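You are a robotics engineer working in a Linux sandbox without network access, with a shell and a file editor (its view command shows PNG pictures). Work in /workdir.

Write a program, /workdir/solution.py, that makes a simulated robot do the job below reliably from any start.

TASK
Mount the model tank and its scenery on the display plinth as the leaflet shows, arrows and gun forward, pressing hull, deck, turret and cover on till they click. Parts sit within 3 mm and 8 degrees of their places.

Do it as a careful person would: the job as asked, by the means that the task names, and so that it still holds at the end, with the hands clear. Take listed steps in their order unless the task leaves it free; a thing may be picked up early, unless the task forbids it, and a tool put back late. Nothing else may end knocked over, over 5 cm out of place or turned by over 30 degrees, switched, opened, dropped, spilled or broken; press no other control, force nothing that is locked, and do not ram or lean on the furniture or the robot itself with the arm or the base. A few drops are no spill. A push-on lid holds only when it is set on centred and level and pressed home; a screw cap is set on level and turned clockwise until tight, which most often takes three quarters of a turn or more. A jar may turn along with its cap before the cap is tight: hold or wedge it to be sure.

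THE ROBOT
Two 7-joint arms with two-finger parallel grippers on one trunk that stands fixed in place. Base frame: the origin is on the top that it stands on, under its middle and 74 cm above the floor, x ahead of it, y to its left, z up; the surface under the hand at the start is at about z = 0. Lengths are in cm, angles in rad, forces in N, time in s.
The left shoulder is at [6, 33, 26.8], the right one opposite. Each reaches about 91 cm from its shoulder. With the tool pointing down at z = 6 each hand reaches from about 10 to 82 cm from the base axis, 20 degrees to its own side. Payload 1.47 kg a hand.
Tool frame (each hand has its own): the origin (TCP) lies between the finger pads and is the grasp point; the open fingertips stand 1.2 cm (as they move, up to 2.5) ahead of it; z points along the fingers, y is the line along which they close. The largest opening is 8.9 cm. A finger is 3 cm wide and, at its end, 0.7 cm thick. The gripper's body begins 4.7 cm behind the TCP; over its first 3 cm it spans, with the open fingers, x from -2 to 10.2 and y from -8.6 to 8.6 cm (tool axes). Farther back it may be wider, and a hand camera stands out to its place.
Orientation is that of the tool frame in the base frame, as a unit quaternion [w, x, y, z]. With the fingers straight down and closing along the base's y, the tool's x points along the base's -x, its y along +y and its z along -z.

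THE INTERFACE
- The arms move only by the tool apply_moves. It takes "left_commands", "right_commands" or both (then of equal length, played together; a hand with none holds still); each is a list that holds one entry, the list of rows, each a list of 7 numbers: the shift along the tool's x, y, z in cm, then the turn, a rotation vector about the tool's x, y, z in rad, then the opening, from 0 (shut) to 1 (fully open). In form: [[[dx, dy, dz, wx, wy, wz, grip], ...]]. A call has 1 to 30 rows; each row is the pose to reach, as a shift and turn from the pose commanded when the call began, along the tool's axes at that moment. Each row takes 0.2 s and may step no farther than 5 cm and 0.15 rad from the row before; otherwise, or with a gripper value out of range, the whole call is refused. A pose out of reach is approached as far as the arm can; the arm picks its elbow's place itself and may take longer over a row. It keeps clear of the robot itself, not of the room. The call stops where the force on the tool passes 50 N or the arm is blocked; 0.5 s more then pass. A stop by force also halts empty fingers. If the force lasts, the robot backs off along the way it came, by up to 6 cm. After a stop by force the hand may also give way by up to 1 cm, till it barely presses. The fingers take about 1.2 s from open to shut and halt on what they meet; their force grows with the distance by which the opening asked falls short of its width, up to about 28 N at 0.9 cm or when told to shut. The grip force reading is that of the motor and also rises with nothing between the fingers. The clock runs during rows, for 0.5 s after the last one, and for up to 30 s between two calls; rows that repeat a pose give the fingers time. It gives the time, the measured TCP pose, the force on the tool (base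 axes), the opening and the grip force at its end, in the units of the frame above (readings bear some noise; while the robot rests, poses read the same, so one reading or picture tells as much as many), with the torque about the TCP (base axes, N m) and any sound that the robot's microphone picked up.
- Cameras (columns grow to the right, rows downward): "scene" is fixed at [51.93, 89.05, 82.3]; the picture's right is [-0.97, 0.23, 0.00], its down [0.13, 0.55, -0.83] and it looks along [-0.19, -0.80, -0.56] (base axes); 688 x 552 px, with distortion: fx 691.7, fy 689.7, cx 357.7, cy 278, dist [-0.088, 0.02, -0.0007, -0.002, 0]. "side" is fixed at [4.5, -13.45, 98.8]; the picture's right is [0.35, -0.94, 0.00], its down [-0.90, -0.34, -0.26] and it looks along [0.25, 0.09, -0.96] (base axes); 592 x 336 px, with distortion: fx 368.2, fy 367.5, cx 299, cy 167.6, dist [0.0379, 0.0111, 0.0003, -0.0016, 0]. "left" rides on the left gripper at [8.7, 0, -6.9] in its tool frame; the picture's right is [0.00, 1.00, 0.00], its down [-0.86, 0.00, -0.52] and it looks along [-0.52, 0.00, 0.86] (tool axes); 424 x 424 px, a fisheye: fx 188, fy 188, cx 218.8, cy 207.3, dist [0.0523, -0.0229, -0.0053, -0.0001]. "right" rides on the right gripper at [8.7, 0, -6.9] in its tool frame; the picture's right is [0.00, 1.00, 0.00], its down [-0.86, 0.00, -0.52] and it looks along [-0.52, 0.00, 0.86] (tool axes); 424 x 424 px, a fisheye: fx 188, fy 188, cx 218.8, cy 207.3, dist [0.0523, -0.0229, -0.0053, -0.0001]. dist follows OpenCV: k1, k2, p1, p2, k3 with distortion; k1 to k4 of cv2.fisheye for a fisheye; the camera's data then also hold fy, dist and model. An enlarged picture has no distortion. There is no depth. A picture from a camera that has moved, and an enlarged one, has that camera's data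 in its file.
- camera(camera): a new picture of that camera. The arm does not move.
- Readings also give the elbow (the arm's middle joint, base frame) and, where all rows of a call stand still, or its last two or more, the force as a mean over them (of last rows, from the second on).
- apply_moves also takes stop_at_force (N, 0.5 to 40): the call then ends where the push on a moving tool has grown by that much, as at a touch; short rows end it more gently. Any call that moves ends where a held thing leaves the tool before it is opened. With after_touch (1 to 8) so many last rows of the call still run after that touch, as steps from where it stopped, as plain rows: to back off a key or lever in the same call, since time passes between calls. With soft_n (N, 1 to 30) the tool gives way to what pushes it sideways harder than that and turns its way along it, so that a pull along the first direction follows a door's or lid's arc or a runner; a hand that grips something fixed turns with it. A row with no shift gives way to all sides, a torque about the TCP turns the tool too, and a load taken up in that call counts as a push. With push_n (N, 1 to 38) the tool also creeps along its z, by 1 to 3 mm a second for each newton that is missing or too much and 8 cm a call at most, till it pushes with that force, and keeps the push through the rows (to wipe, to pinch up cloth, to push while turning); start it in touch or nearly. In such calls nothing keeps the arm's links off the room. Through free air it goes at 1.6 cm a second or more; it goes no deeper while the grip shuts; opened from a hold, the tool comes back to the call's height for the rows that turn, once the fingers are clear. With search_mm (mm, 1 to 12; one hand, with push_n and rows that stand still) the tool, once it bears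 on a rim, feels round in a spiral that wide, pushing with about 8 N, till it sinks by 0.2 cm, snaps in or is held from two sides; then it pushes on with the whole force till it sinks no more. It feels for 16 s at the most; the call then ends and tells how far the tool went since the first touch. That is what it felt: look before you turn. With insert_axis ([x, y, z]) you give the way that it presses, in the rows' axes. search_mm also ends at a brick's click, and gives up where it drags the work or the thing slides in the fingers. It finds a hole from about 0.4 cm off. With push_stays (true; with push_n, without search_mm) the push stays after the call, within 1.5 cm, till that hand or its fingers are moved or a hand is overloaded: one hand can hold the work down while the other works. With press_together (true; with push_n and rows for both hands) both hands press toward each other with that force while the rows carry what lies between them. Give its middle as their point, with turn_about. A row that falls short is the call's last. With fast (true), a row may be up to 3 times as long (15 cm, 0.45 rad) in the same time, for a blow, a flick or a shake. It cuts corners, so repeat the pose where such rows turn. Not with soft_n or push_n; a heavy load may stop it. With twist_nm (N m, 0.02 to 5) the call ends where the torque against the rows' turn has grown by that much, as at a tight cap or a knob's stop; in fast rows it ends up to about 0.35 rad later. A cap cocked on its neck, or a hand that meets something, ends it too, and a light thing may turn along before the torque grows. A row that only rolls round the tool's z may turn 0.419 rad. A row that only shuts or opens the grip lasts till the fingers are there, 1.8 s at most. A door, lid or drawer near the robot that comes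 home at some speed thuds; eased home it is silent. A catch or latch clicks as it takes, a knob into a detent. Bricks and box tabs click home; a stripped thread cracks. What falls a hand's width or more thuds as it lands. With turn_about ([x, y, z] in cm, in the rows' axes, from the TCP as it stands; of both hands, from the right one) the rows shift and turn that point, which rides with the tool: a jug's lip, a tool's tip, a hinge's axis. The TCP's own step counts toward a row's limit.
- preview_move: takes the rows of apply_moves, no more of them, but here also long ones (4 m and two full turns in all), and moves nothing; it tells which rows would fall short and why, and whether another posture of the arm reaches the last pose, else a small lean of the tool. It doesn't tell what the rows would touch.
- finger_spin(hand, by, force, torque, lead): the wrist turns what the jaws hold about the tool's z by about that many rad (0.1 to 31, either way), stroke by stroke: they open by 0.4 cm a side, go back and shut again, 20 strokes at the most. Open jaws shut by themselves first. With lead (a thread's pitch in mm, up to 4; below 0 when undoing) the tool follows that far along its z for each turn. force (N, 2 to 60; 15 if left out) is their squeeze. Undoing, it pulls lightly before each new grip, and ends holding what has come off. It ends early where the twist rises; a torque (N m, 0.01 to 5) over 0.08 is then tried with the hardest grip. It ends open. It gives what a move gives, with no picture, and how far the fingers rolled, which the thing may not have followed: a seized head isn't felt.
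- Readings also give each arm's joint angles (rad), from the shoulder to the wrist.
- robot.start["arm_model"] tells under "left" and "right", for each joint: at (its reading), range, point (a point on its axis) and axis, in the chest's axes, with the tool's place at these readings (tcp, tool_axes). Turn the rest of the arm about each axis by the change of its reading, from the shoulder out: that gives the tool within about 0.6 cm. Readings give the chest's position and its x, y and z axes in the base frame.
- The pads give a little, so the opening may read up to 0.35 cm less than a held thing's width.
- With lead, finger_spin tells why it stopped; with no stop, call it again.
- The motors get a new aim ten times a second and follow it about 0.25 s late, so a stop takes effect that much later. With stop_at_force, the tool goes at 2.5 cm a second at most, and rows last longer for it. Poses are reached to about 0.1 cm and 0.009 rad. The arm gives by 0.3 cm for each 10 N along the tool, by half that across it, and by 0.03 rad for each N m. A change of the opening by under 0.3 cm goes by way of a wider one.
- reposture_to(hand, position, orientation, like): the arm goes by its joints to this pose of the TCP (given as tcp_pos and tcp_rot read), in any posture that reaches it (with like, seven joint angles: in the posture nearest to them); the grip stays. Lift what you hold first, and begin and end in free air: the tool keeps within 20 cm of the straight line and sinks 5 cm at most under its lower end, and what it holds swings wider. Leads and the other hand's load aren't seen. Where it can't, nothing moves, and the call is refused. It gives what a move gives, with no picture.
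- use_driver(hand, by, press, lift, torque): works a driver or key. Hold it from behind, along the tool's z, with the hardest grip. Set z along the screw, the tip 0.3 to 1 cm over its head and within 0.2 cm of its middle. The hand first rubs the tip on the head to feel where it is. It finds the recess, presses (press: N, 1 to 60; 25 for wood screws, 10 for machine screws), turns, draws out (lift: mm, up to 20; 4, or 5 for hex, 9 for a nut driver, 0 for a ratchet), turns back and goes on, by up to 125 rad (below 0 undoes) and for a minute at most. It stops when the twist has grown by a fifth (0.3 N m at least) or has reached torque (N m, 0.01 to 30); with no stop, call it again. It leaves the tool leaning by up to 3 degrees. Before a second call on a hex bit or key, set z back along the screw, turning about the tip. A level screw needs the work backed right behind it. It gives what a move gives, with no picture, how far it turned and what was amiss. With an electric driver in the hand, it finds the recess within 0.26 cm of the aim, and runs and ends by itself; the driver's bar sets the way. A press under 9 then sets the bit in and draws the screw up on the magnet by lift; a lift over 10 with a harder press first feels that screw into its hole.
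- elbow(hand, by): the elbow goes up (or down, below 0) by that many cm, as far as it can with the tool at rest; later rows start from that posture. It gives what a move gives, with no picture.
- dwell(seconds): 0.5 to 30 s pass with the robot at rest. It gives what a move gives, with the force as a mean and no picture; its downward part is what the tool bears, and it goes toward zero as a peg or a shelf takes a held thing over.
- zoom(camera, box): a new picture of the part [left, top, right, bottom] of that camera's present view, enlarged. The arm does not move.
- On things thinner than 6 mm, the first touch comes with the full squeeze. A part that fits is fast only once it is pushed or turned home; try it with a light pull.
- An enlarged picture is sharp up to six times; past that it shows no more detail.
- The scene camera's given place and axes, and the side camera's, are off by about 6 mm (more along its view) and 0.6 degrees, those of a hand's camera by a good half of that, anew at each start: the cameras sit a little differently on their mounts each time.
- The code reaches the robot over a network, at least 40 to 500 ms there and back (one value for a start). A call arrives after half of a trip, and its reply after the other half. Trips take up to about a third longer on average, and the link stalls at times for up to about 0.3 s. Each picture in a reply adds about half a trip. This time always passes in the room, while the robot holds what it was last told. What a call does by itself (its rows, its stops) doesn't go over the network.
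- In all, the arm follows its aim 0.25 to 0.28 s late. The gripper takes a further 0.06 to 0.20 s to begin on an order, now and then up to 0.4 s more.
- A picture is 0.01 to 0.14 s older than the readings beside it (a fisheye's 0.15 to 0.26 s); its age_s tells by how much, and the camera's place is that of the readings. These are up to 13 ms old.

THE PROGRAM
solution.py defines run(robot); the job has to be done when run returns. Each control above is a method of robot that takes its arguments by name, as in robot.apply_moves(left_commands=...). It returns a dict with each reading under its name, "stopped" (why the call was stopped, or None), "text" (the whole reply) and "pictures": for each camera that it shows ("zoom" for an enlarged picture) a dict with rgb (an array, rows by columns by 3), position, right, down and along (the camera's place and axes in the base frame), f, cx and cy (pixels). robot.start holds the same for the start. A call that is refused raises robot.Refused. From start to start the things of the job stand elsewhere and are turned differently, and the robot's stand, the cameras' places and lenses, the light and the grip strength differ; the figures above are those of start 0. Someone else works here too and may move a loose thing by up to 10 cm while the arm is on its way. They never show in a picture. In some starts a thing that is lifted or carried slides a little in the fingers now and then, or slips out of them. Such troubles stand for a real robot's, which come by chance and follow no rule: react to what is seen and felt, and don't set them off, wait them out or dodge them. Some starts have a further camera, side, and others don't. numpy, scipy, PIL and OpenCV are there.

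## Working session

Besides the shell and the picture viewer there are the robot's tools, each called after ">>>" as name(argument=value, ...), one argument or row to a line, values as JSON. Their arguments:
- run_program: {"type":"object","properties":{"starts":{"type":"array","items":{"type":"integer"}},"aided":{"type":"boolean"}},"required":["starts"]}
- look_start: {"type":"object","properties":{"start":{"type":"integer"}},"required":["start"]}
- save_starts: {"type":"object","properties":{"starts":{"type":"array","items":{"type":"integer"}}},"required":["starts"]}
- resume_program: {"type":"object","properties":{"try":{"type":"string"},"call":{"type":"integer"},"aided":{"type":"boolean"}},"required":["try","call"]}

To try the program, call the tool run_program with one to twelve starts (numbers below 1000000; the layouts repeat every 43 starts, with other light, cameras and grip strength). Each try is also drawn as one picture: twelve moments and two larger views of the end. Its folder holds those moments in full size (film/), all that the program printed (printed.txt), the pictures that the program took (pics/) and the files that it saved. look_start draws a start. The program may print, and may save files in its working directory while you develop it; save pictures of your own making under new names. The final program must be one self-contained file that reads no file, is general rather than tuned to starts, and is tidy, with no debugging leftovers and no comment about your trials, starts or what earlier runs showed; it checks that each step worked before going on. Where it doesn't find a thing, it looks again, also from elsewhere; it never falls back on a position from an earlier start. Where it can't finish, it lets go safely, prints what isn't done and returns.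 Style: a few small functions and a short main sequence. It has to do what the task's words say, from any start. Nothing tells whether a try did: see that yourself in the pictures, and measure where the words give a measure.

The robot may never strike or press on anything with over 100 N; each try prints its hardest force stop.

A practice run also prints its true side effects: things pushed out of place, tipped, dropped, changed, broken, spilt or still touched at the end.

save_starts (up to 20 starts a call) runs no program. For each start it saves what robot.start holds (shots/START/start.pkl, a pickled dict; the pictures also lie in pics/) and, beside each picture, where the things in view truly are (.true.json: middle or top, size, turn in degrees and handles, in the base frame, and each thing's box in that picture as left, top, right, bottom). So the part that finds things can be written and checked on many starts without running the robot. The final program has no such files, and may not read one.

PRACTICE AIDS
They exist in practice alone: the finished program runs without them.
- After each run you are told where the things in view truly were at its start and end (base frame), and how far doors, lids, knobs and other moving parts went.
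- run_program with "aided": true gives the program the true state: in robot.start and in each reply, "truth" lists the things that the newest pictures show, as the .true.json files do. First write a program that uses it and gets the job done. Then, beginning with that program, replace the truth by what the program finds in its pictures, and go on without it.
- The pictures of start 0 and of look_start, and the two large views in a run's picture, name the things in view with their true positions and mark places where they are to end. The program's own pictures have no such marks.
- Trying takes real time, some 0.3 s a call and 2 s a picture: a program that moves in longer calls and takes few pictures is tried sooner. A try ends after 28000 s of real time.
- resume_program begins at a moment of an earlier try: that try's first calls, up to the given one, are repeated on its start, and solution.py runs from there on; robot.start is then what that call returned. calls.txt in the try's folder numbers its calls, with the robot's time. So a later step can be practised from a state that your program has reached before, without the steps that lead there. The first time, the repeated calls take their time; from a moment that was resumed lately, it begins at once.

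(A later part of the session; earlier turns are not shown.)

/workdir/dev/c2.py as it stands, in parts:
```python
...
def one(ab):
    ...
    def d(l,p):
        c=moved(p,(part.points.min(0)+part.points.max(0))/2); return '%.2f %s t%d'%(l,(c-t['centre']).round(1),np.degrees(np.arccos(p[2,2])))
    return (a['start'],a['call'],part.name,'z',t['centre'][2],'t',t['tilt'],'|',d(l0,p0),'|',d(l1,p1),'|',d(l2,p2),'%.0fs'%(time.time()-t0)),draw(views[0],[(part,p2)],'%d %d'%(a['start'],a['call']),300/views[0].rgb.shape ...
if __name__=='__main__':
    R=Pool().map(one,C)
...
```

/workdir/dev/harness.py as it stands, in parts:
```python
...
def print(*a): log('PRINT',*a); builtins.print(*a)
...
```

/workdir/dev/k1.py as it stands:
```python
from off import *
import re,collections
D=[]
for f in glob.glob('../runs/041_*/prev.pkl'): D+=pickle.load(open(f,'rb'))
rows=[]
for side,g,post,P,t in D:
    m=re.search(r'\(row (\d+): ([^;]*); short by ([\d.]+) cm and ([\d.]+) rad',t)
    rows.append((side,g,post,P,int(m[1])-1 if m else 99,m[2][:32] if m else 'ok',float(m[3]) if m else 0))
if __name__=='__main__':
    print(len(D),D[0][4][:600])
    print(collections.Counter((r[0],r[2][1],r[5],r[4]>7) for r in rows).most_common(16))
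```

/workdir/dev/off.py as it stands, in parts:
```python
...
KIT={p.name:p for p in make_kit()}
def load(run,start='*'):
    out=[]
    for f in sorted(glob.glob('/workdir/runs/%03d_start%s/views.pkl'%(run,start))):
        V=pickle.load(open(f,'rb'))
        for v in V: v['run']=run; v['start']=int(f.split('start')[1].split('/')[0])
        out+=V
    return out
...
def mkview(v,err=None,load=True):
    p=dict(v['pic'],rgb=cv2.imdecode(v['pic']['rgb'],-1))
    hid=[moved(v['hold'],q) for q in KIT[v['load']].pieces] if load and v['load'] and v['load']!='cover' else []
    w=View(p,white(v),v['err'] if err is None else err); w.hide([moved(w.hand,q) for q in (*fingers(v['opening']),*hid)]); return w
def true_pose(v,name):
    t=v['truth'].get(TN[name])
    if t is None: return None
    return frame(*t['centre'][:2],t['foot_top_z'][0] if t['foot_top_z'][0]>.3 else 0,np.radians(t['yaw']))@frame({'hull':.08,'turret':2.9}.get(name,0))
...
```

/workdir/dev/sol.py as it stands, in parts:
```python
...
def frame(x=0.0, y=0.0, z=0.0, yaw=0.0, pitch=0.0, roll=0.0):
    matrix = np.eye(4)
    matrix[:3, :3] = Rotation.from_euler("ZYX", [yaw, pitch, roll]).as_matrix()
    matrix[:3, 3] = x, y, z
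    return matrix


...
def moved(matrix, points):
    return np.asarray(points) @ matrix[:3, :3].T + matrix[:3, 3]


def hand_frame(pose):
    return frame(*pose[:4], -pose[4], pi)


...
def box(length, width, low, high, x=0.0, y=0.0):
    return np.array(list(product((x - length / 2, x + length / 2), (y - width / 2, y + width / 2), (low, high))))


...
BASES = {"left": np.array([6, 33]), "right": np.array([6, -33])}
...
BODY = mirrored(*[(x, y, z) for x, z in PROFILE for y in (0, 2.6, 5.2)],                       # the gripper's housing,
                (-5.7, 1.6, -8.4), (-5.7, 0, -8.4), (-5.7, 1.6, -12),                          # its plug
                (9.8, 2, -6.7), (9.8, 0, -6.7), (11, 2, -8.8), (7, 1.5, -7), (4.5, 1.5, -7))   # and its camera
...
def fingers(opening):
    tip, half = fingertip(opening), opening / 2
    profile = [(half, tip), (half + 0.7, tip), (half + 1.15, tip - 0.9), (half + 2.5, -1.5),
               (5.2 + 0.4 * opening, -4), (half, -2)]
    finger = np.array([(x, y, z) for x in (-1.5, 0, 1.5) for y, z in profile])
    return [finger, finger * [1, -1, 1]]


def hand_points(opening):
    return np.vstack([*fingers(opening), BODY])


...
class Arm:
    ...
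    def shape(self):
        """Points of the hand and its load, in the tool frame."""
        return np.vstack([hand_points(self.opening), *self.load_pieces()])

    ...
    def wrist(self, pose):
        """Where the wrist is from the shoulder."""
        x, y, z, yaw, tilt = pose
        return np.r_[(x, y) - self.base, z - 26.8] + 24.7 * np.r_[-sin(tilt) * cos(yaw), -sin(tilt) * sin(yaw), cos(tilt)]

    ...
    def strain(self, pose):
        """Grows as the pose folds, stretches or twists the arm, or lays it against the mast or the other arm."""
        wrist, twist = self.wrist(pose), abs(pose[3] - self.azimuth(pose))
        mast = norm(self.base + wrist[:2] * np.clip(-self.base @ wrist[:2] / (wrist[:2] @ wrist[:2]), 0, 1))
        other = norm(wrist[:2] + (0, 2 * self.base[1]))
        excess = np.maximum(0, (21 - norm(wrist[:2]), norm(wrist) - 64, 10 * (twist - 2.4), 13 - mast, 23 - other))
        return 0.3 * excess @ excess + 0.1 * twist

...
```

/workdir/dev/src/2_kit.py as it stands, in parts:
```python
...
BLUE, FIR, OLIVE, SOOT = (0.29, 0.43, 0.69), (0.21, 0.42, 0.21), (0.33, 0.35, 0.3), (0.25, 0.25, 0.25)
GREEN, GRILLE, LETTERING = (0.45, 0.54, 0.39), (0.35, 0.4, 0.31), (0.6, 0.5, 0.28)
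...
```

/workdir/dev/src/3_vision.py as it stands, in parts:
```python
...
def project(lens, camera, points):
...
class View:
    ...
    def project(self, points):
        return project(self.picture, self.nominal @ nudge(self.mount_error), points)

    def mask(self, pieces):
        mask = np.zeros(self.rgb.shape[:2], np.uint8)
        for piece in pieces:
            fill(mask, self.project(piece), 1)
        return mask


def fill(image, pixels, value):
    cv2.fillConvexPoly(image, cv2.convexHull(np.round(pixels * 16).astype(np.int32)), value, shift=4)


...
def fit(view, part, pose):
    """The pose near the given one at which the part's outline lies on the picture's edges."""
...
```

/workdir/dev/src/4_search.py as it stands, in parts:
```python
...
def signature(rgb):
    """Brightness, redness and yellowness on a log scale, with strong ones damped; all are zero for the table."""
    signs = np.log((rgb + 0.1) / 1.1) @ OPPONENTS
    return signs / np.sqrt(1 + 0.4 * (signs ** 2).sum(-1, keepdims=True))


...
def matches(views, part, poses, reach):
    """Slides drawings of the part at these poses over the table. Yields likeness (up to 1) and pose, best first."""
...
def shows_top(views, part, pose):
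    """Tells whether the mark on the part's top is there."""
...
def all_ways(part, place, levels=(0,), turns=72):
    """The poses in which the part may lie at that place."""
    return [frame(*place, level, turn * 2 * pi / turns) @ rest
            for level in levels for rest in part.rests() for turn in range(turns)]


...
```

```bash
cd /workdir/dev; sed -i 's/np.arccos(p\[2,2\])/np.arccos(min(1,p[2,2]))/' c2.py; python3 c2.py pairs39.pkl 2>&1 | sed 's/  */ /g' | tail -60
```

```text
47 82 wall z 1.2 t 0 | 0.92 [ 0. -0.2 -0.1] t0 | 0.76 [0. 0.3 1. ] t95 | 0.92 [ 0. -0.2 -0.1] t0 5s
47 276 hull z 0.9 t 0 | 0.89 [-0. -0.2 0. ] t0 | 0.80 [ 0.2 -0.5 1.8] t0 | 0.90 [-0. -0.2 -0.1] t0 3s
47 323 hull z 0.9 t 0 | 0.89 [-0. -0.2 0. ] t0 | 0.83 [ 0.2 -0.2 1.8] t0 | 0.90 [-0. -0.2 -0.1] t0 3s
52 84 wall z 0.4 t 95 | 0.90 [-0. -0. 0.] t95 | 0.82 [1. 0.7 1.8] t95 | 0.92 [0.2 0.1 0.4] t62 6s
52 107 wall z 0.4 t 95 | 0.91 [ 0. -0. 0.] t95 | 0.76 [1.3 0.2 1.8] t95 | 0.92 [ 0. -0. 0.1] t87 6s
54 82 wall z 1.2 t 0 | 0.92 [ 0. 0.2 -0.1] t0 | 0.76 [-0.1 0.7 1.7] t0 | 0.93 [ 0. 0.1 -0.1] t2 5s
54 96 wall z 1.2 t 0 | 0.91 [ 0.1 0.2 -0.1] t0 | 0.62 [-0.2 0.3 1. ] t95 | 0.93 [0.1 0.2 0.1] t0 6s
far 56 303 hull 0 0.91 [0.9 0.94]
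far 56 311 hull 0 0.91 [0.92 0.89]
57 243 tree z 2.6 t 99 | 0.64 [-0.3 0.1 -0.5] t0 | 0.92 [ 0.2 -0.1 0. ] t99 | 0.92 [ 0.2 -0.1 0. ] t95 7s
57 374 hull z 2.9 t 1 | 0.76 [-0.2 -0.3 -2. ] t0 | 0.89 [ 0. -0. -0.2] t0 | 0.90 [ 0.1 0. -0.1] t3 7s
far 57 428 hull 0 0.94 [0.85 0.97]
57 497 turret z 0.7 t 180 | 0.92 [-0. 0.2 0.1] t0 | 0.85 [0.3 0.7 1.9] t0 | 0.93 [ 0.1 0. -0.1] t10 5s
57 507 turret z 0.7 t 180 | 0.89 [-0. 0.2 0.1] t0 | 0.84 [0.3 0.9 1.9] t0 | 0.90 [-0. 0.2 0.1] t14 4s
57 693 turret z 0.7 t 180 | 0.93 [-0. 0. 0.1] t0 | 0.82 [0.3 0.1 1.9] t0 | 0.95 [-0.1 -0. -0.2] t11 4s
far 57 717 turret 180 0.93 [0.09 0.11]
far 57 802 turret 180 0.92 [0.09 0.11]
58 115 name plate z 1.0 t 0 | 0.80 [ 0. -0.1 -0.1] t0 | 0.58 [0.1 0.1 1.1] t96 | 0.83 [-0. -0.2 -0.2] t7 4s
58 129 name plate z 1.0 t 0 | 0.81 [ 0. -0.1 -0.1] t0 | 0.59 [0.1 0.1 1.1] t96 | 0.83 [ 0. -0.2 -0.2] t7 4s
58 321 hull z 3.4 t 21 | 0.77 [-0.5 -0.3 -2.5] t0 | 0.86 [-0.1 -0. -0.5] t0 | 0.87 [0.1 0. 0.1] t14 6s
58 340 hull z 3.4 t 21 | 0.79 [-0.3 -1.2 -2.5] t0 | 0.87 [-0.1 -0.1 -0.5] t0 | 0.88 [0. 0.1 0. ] t14 6s
58 360 hull z 2.3 t 27 | 0.79 [-0.7 0.4 -1.4] t0 | 0.78 [ 1.2 -0.2 0.4] t0 | 0.88 [0. 0.1 0. ] t27 4s
58 403 hull z 2.3 t 27 | 0.81 [-0.5 -0. -1.4] t0 | 0.81 [ 1.1 -0.1 0.4] t0 | 0.85 [0.2 0. 0.2] t26 5s
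far 58 545 hull 0 0.94 [1. 0.89]
far 58 593 deck 0 0.97 [0.93 0.98]
64 87 wall z 0.4 t 95 | 0.90 [ 0.1 -0.1 0. ] t95 | 0.83 [0.8 0.6 1.8] t95 | 0.92 [0.2 0. 0.2] t73 5s
64 113 wall z 0.4 t 95 | 0.91 [ 0.1 -0. 0. ] t95 | 0.73 [0.6 0.1 1.8] t95 | 0.92 [ 0.1 -0.1 0. ] t95 5s
67 147 drums z 0.7 t 106 | 0.95 [ 0. -0.1 -0.1] t106 | 0.82 [-0.1 0.4 2. ] t0 | 0.95 [ 0. -0.1 0. ] t109 6s
67 386 hull z 2.9 t 4 | 0.83 [-0. -0.3 -2. ] t0 | 0.86 [ 0.1 -0.1 -0.2] t0 | 0.86 [ 0.1 -0.1 -0.3] t6 6s
far 67 442 hull 0 0.94 [0.95 0.94]
67 527 turret z 5.0 t 0 | 0.51 [ 0.2 -0.6 -4.2] t0 | 0.67 [ 0.1 -0.1 0. ] t0 | 0.67 [ 0. -0. 0.3] t17 6s
67 545 turret z 5.0 t 0 | 0.51 [ 0.2 -0.4 -4.2] t0 | 0.67 [ 0.1 -0.1 0. ] t0 | 0.66 [-0. 0. 0.4] t14 6s
58 90 name plate z 1.0 t 0 | 0.72 [ 0. -0.1 -0.1] t0 | 0.54 [0.2 0.3 1.1] t96 | 0.72 [ 0. -0. 0.] t3 4s
58 134 name plate z 1.0 t 0 | 0.73 [ 0. -0.1 -0.1] t0 | 0.54 [0.2 0.3 1.1] t96 | 0.73 [ 0. -0.1 -0.1] t0 5s
far 60 234 hull 0 0.94 [0.96 0.84]
far 64 196 hull 0 0.94 [0.94 0.97]
far 64 208 hull 0 0.94 [0.97 0.93]
far 78 216 turret 0 0.92 [0.49 0.54]
85 129 drums z 2.2 t 79 | 0.81 [ 0.1 0.1 -1.6] t106 | 0.95 [0.1 0.1 0.2] t106 | 0.97 [0.1 0.1 0.1] t73 9s
85 139 drums z 2.2 t 79 | 0.81 [ 0.1 0.1 -1.6] t106 | 0.95 [0.1 0.1 0.2] t106 | 0.97 [0.1 0.1 0.1] t80 9s
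```

View /workdir/dev/t.png

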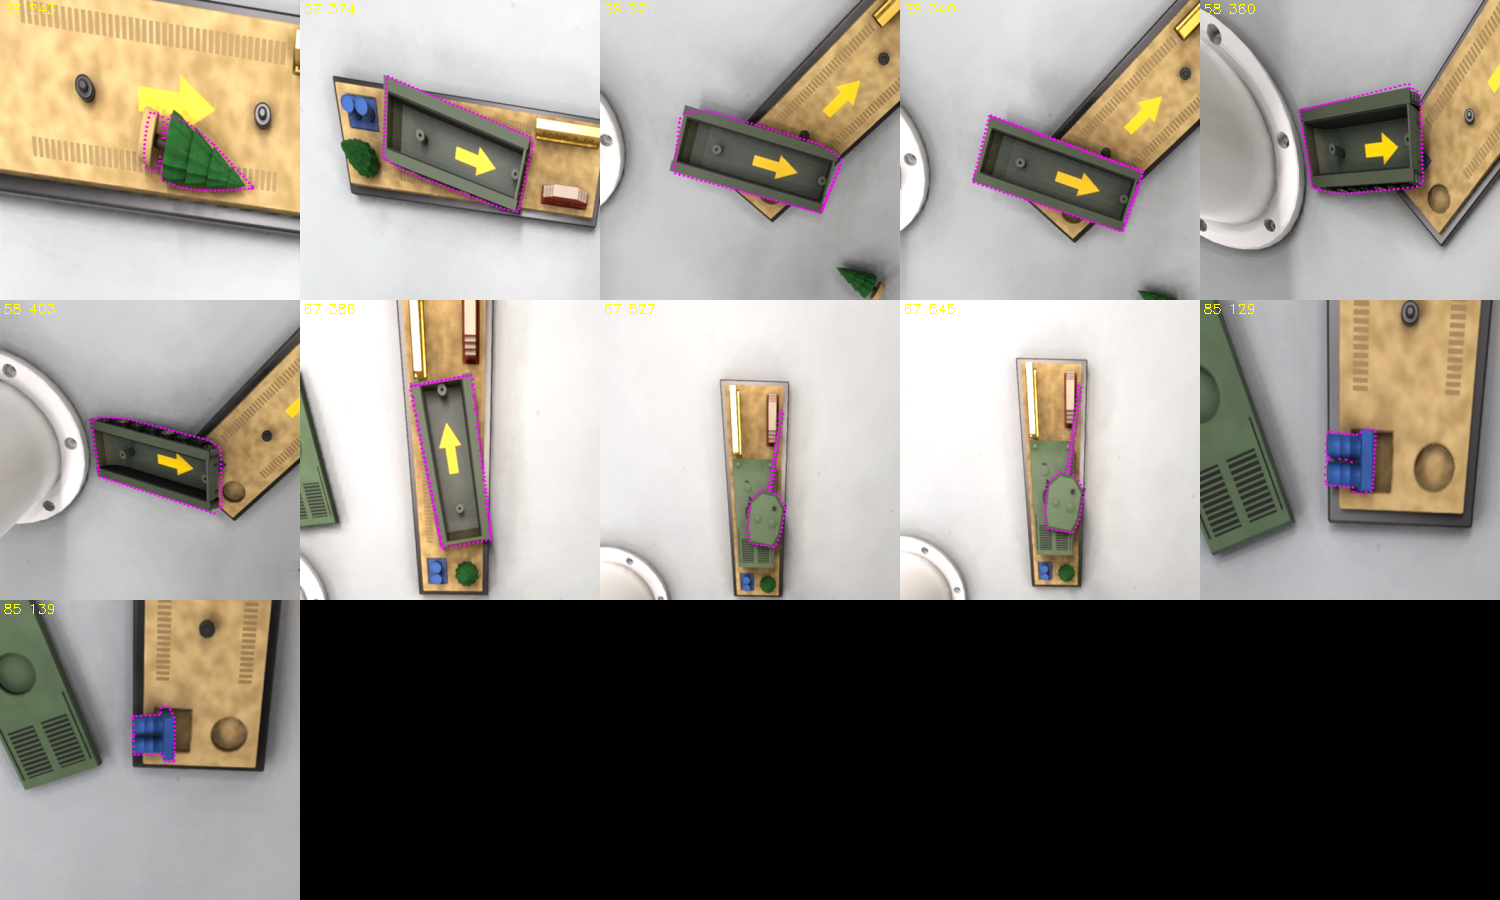

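```bash
cd /workdir/dev; cat > c3.py <<'E'
from off import *
from multiprocessing import Pool
def one(rs):
    V=load(*rs); S=[v for v in V if v['stack'][-2:]==['survey','inspect']]; out=[]; pres=[]
    for ab in zip(S[::2],S[1::2]):
        views=[mkview(v) for v in ab]
        for n in 'hull','deck','turret':
            T=true_pose(ab[1],n); part=KIT[n]
            if T is None or max(abs(w.project(T[None,:3,3])[0]/w.rgb.shape[1]-.5).max() for w in views)>.13: continue
            l,p=next(matches(views,part,all_ways(part,T[:2,3]),(2,2)))
            try: r=[np.mean(shows_top(views,part,p))]
            except Exception as e: continue
            if n=='turret':
                keep=part.paints[2]
                for x,y,z in GRID:
                    sh=[]
                    for w in views:
                        if not hasattr(w,'f'): w.f=fit(w,part,p); w.s=signature(w.rgb); w.b=np.median(w.s[w.mask([moved(w.f,part.pieces[0])])>0],axis=0)
                        due=signature(np.float32(SOOT))-signature(np.float32(GREEN))
                        sh.append((w.s[w.mask([moved(w.f,box(.25,.25,z,z,x,y))])>0].mean(0)-w.b)@due/(due@due))
                    r.append(np.mean(sh))
            out.append((n,l,r))
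    K=list(KIT.values()); names=list(KIT); cnt={}
    for v in V:
        if 'inspect' not in v['stack'] or true_pose(v,'plinth') is None: continue
        w=mkview(v); P=true_pose(v,'plinth')
        if abs(w.project(moved(P,K[0].points))/w.rgb.shape[1]-.5).max()>.5: continue
        cnt[v['tag']]=cnt.get(v['tag'],0)+1
        if cnt[v['tag']]>2: continue
        P=fit(w,K[0],P)
        for part in K[1:5]:
            w.backdrop[:]=1
            for q in K[:names.index(v['tag'])]:
                if q is not part:
                    for piece,c in q.paints: fill(w.backdrop,w.project(moved(P@frame(*q.seat),piece)),c)
            T=true_pose(v,part.name); there=T is not None and norm((T-P@frame(*part.seat))[:3,3])<.6
            pres.append((part.name,there,next(matches([w],part,[P@frame(*part.seat)],(.3,.3)))[0]))
    return out,pres
GRID=list(product((-1.3,-1.15,-1,-.85),(.5,.65,.8),(1.3,1.5)))
if __name__=='__main__':
    R=Pool().map(one,[(r,int(f.split('start')[1].split('/')[0])) for r in (37,39) for f in glob.glob('../runs/%03d_*/log.txt'%r)])
    O=sum([r[0] for r in R],[]); Q=sum([r[1] for r in R],[])
    for n in 'hull','deck','turret':
        A=np.array([r for m,l,r in O if m==n and l>.8]); print(n,len(A),np.percentile(A[:,0],[0,10,50,100]))
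    for k in np.argsort(-A[:,1:].mean(0))[:4]: print(GRID[k],np.percentile(A[:,k+1],[0,10,50,100]))
    for n in list(KIT)[1:5]:
        for t in True,False:
            A=[l for m,tt,l in Q if m==n and tt==t]; print(n,t,len(A),np.percentile(A,[0,10,50,90,100]).round(2) if A else '')
E
python3 c3.py 2>&1 | tail -20
```

```text
hull 18 [0.735 0.883 0.913 0.951]
deck 18 [0.707 0.782 0.888 1.002]
turret 18 [0.403 0.418 0.511 0.708]
(-1.15, 0.65, 1.5) [0.568 0.574 0.638 0.789]
(-1.15, 0.8, 1.5) [0.431 0.456 0.532 0.637]
(-1.3, 0.65, 1.5) [0.368 0.377 0.515 0.677]
(-1.15, 0.65, 1.3) [0.338 0.412 0.489 0.672]
wall True 4 [0.61 0.64 0.76 0.86 0.88]
wall False 36 [0.   0.   0.   0.01 0.01]
name plate True 4 [0.5  0.58 0.84 0.95 0.96]
name plate False 36 [0.04 0.07 0.15 0.21 0.28]
drums True 4 [0.8  0.84 0.92 0.94 0.95]
drums False 36 [-0.  0.  0.  0.  0.]
tree True 4 [0.95 0.96 0.96 0.97 0.97]
tree False 36 [-0.    0.    0.    0.01  0.01]
```

```bash
cd /workdir/dev; cat > k2.py <<'E'
from k1 import *
class A(Arm):
    def __init__(s,side): s.side=side; s.base=BASES[side]
for sd in 'right','left':
  for g in (1,0):
    ok=[];bad=[]; H=hand_points(8.9*g); a=A(sd)
    def d(p):
        F=hand_frame(p); f=lambda q: norm(moved(F,q)[:,:2]-(6,-33),axis=1).min()
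        return f(np.vstack(fingers(8.9*g))),f(BODY[abs(BODY[:,0])<4.6]),f(BODY[BODY[:,0]>4.6]),f(np.array([(0,0,z) for z in (-9,-20.)])),a.strain(p),norm(a.wrist(p))
    for side,gg,post,P,i,why,sh in rows:
        if post[1]!=-33 or gg!=g or i<8 or side!=sd: continue
        ok+=[d(p) for p in P[7:i]]
        if i<99: bad.append(d(P[i]))
    ok=np.array(ok); bad=np.array(bad); print(sd,g,len(bad),'min ok',ok.min(0).round(1))
    for R,S in (7,12.5),(7.5,13),(8,13.5),(8.5,14):
        f=lambda X:(X[:,:3].min(1)<R)|(X[:,3]<S)|(X[:,4]>3)
        print('   ',R,S,'bad caught %.2f'%f(bad).mean(),'ok rejected %.2f'%f(ok[ok[:,4]<3]).mean())
E
python3 k2.py
```

```text
right 1 138 min ok [ 5.3  7.   5.6 12.4  0.  15.9]
    7 12.5 bad caught 0.90 ok rejected 0.04
    7.5 13 bad caught 0.97 ok rejected 0.07
    8 13.5 bad caught 0.98 ok rejected 0.12
    8.5 14 bad caught 0.98 ok rejected 0.17
right 0 140 min ok [ 5.9  5.8  5.6 12.   0.  15.3]
    7 12.5 bad caught 0.94 ok rejected 0.01
    7.5 13 bad caught 0.96 ok rejected 0.03
    8 13.5 bad caught 0.98 ok rejected 0.05
    8.5 14 bad caught 0.98 ok rejected 0.08
left 1 43 min ok [ 5.4  5.8  5.7 11.1  0.  30.9]
    7 12.5 bad caught 0.93 ok rejected 0.03
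    7.5 13 bad caught 0.95 ok rejected 0.05
    8 13.5 bad caught 0.98 ok rejected 0.07
    8.5 14 bad caught 0.98 ok rejected 0.12
left 0 48 min ok [ 6.4  5.6  5.7 11.9  0.  32.8]
    7 12.5 bad caught 0.96 ok rejected 0.03
    7.5 13 bad caught 0.96 ok rejected 0.06
    8 13.5 bad caught 0.96 ok rejected 0.09
    8.5 14 bad caught 0.96 ok rejected 0.12
```

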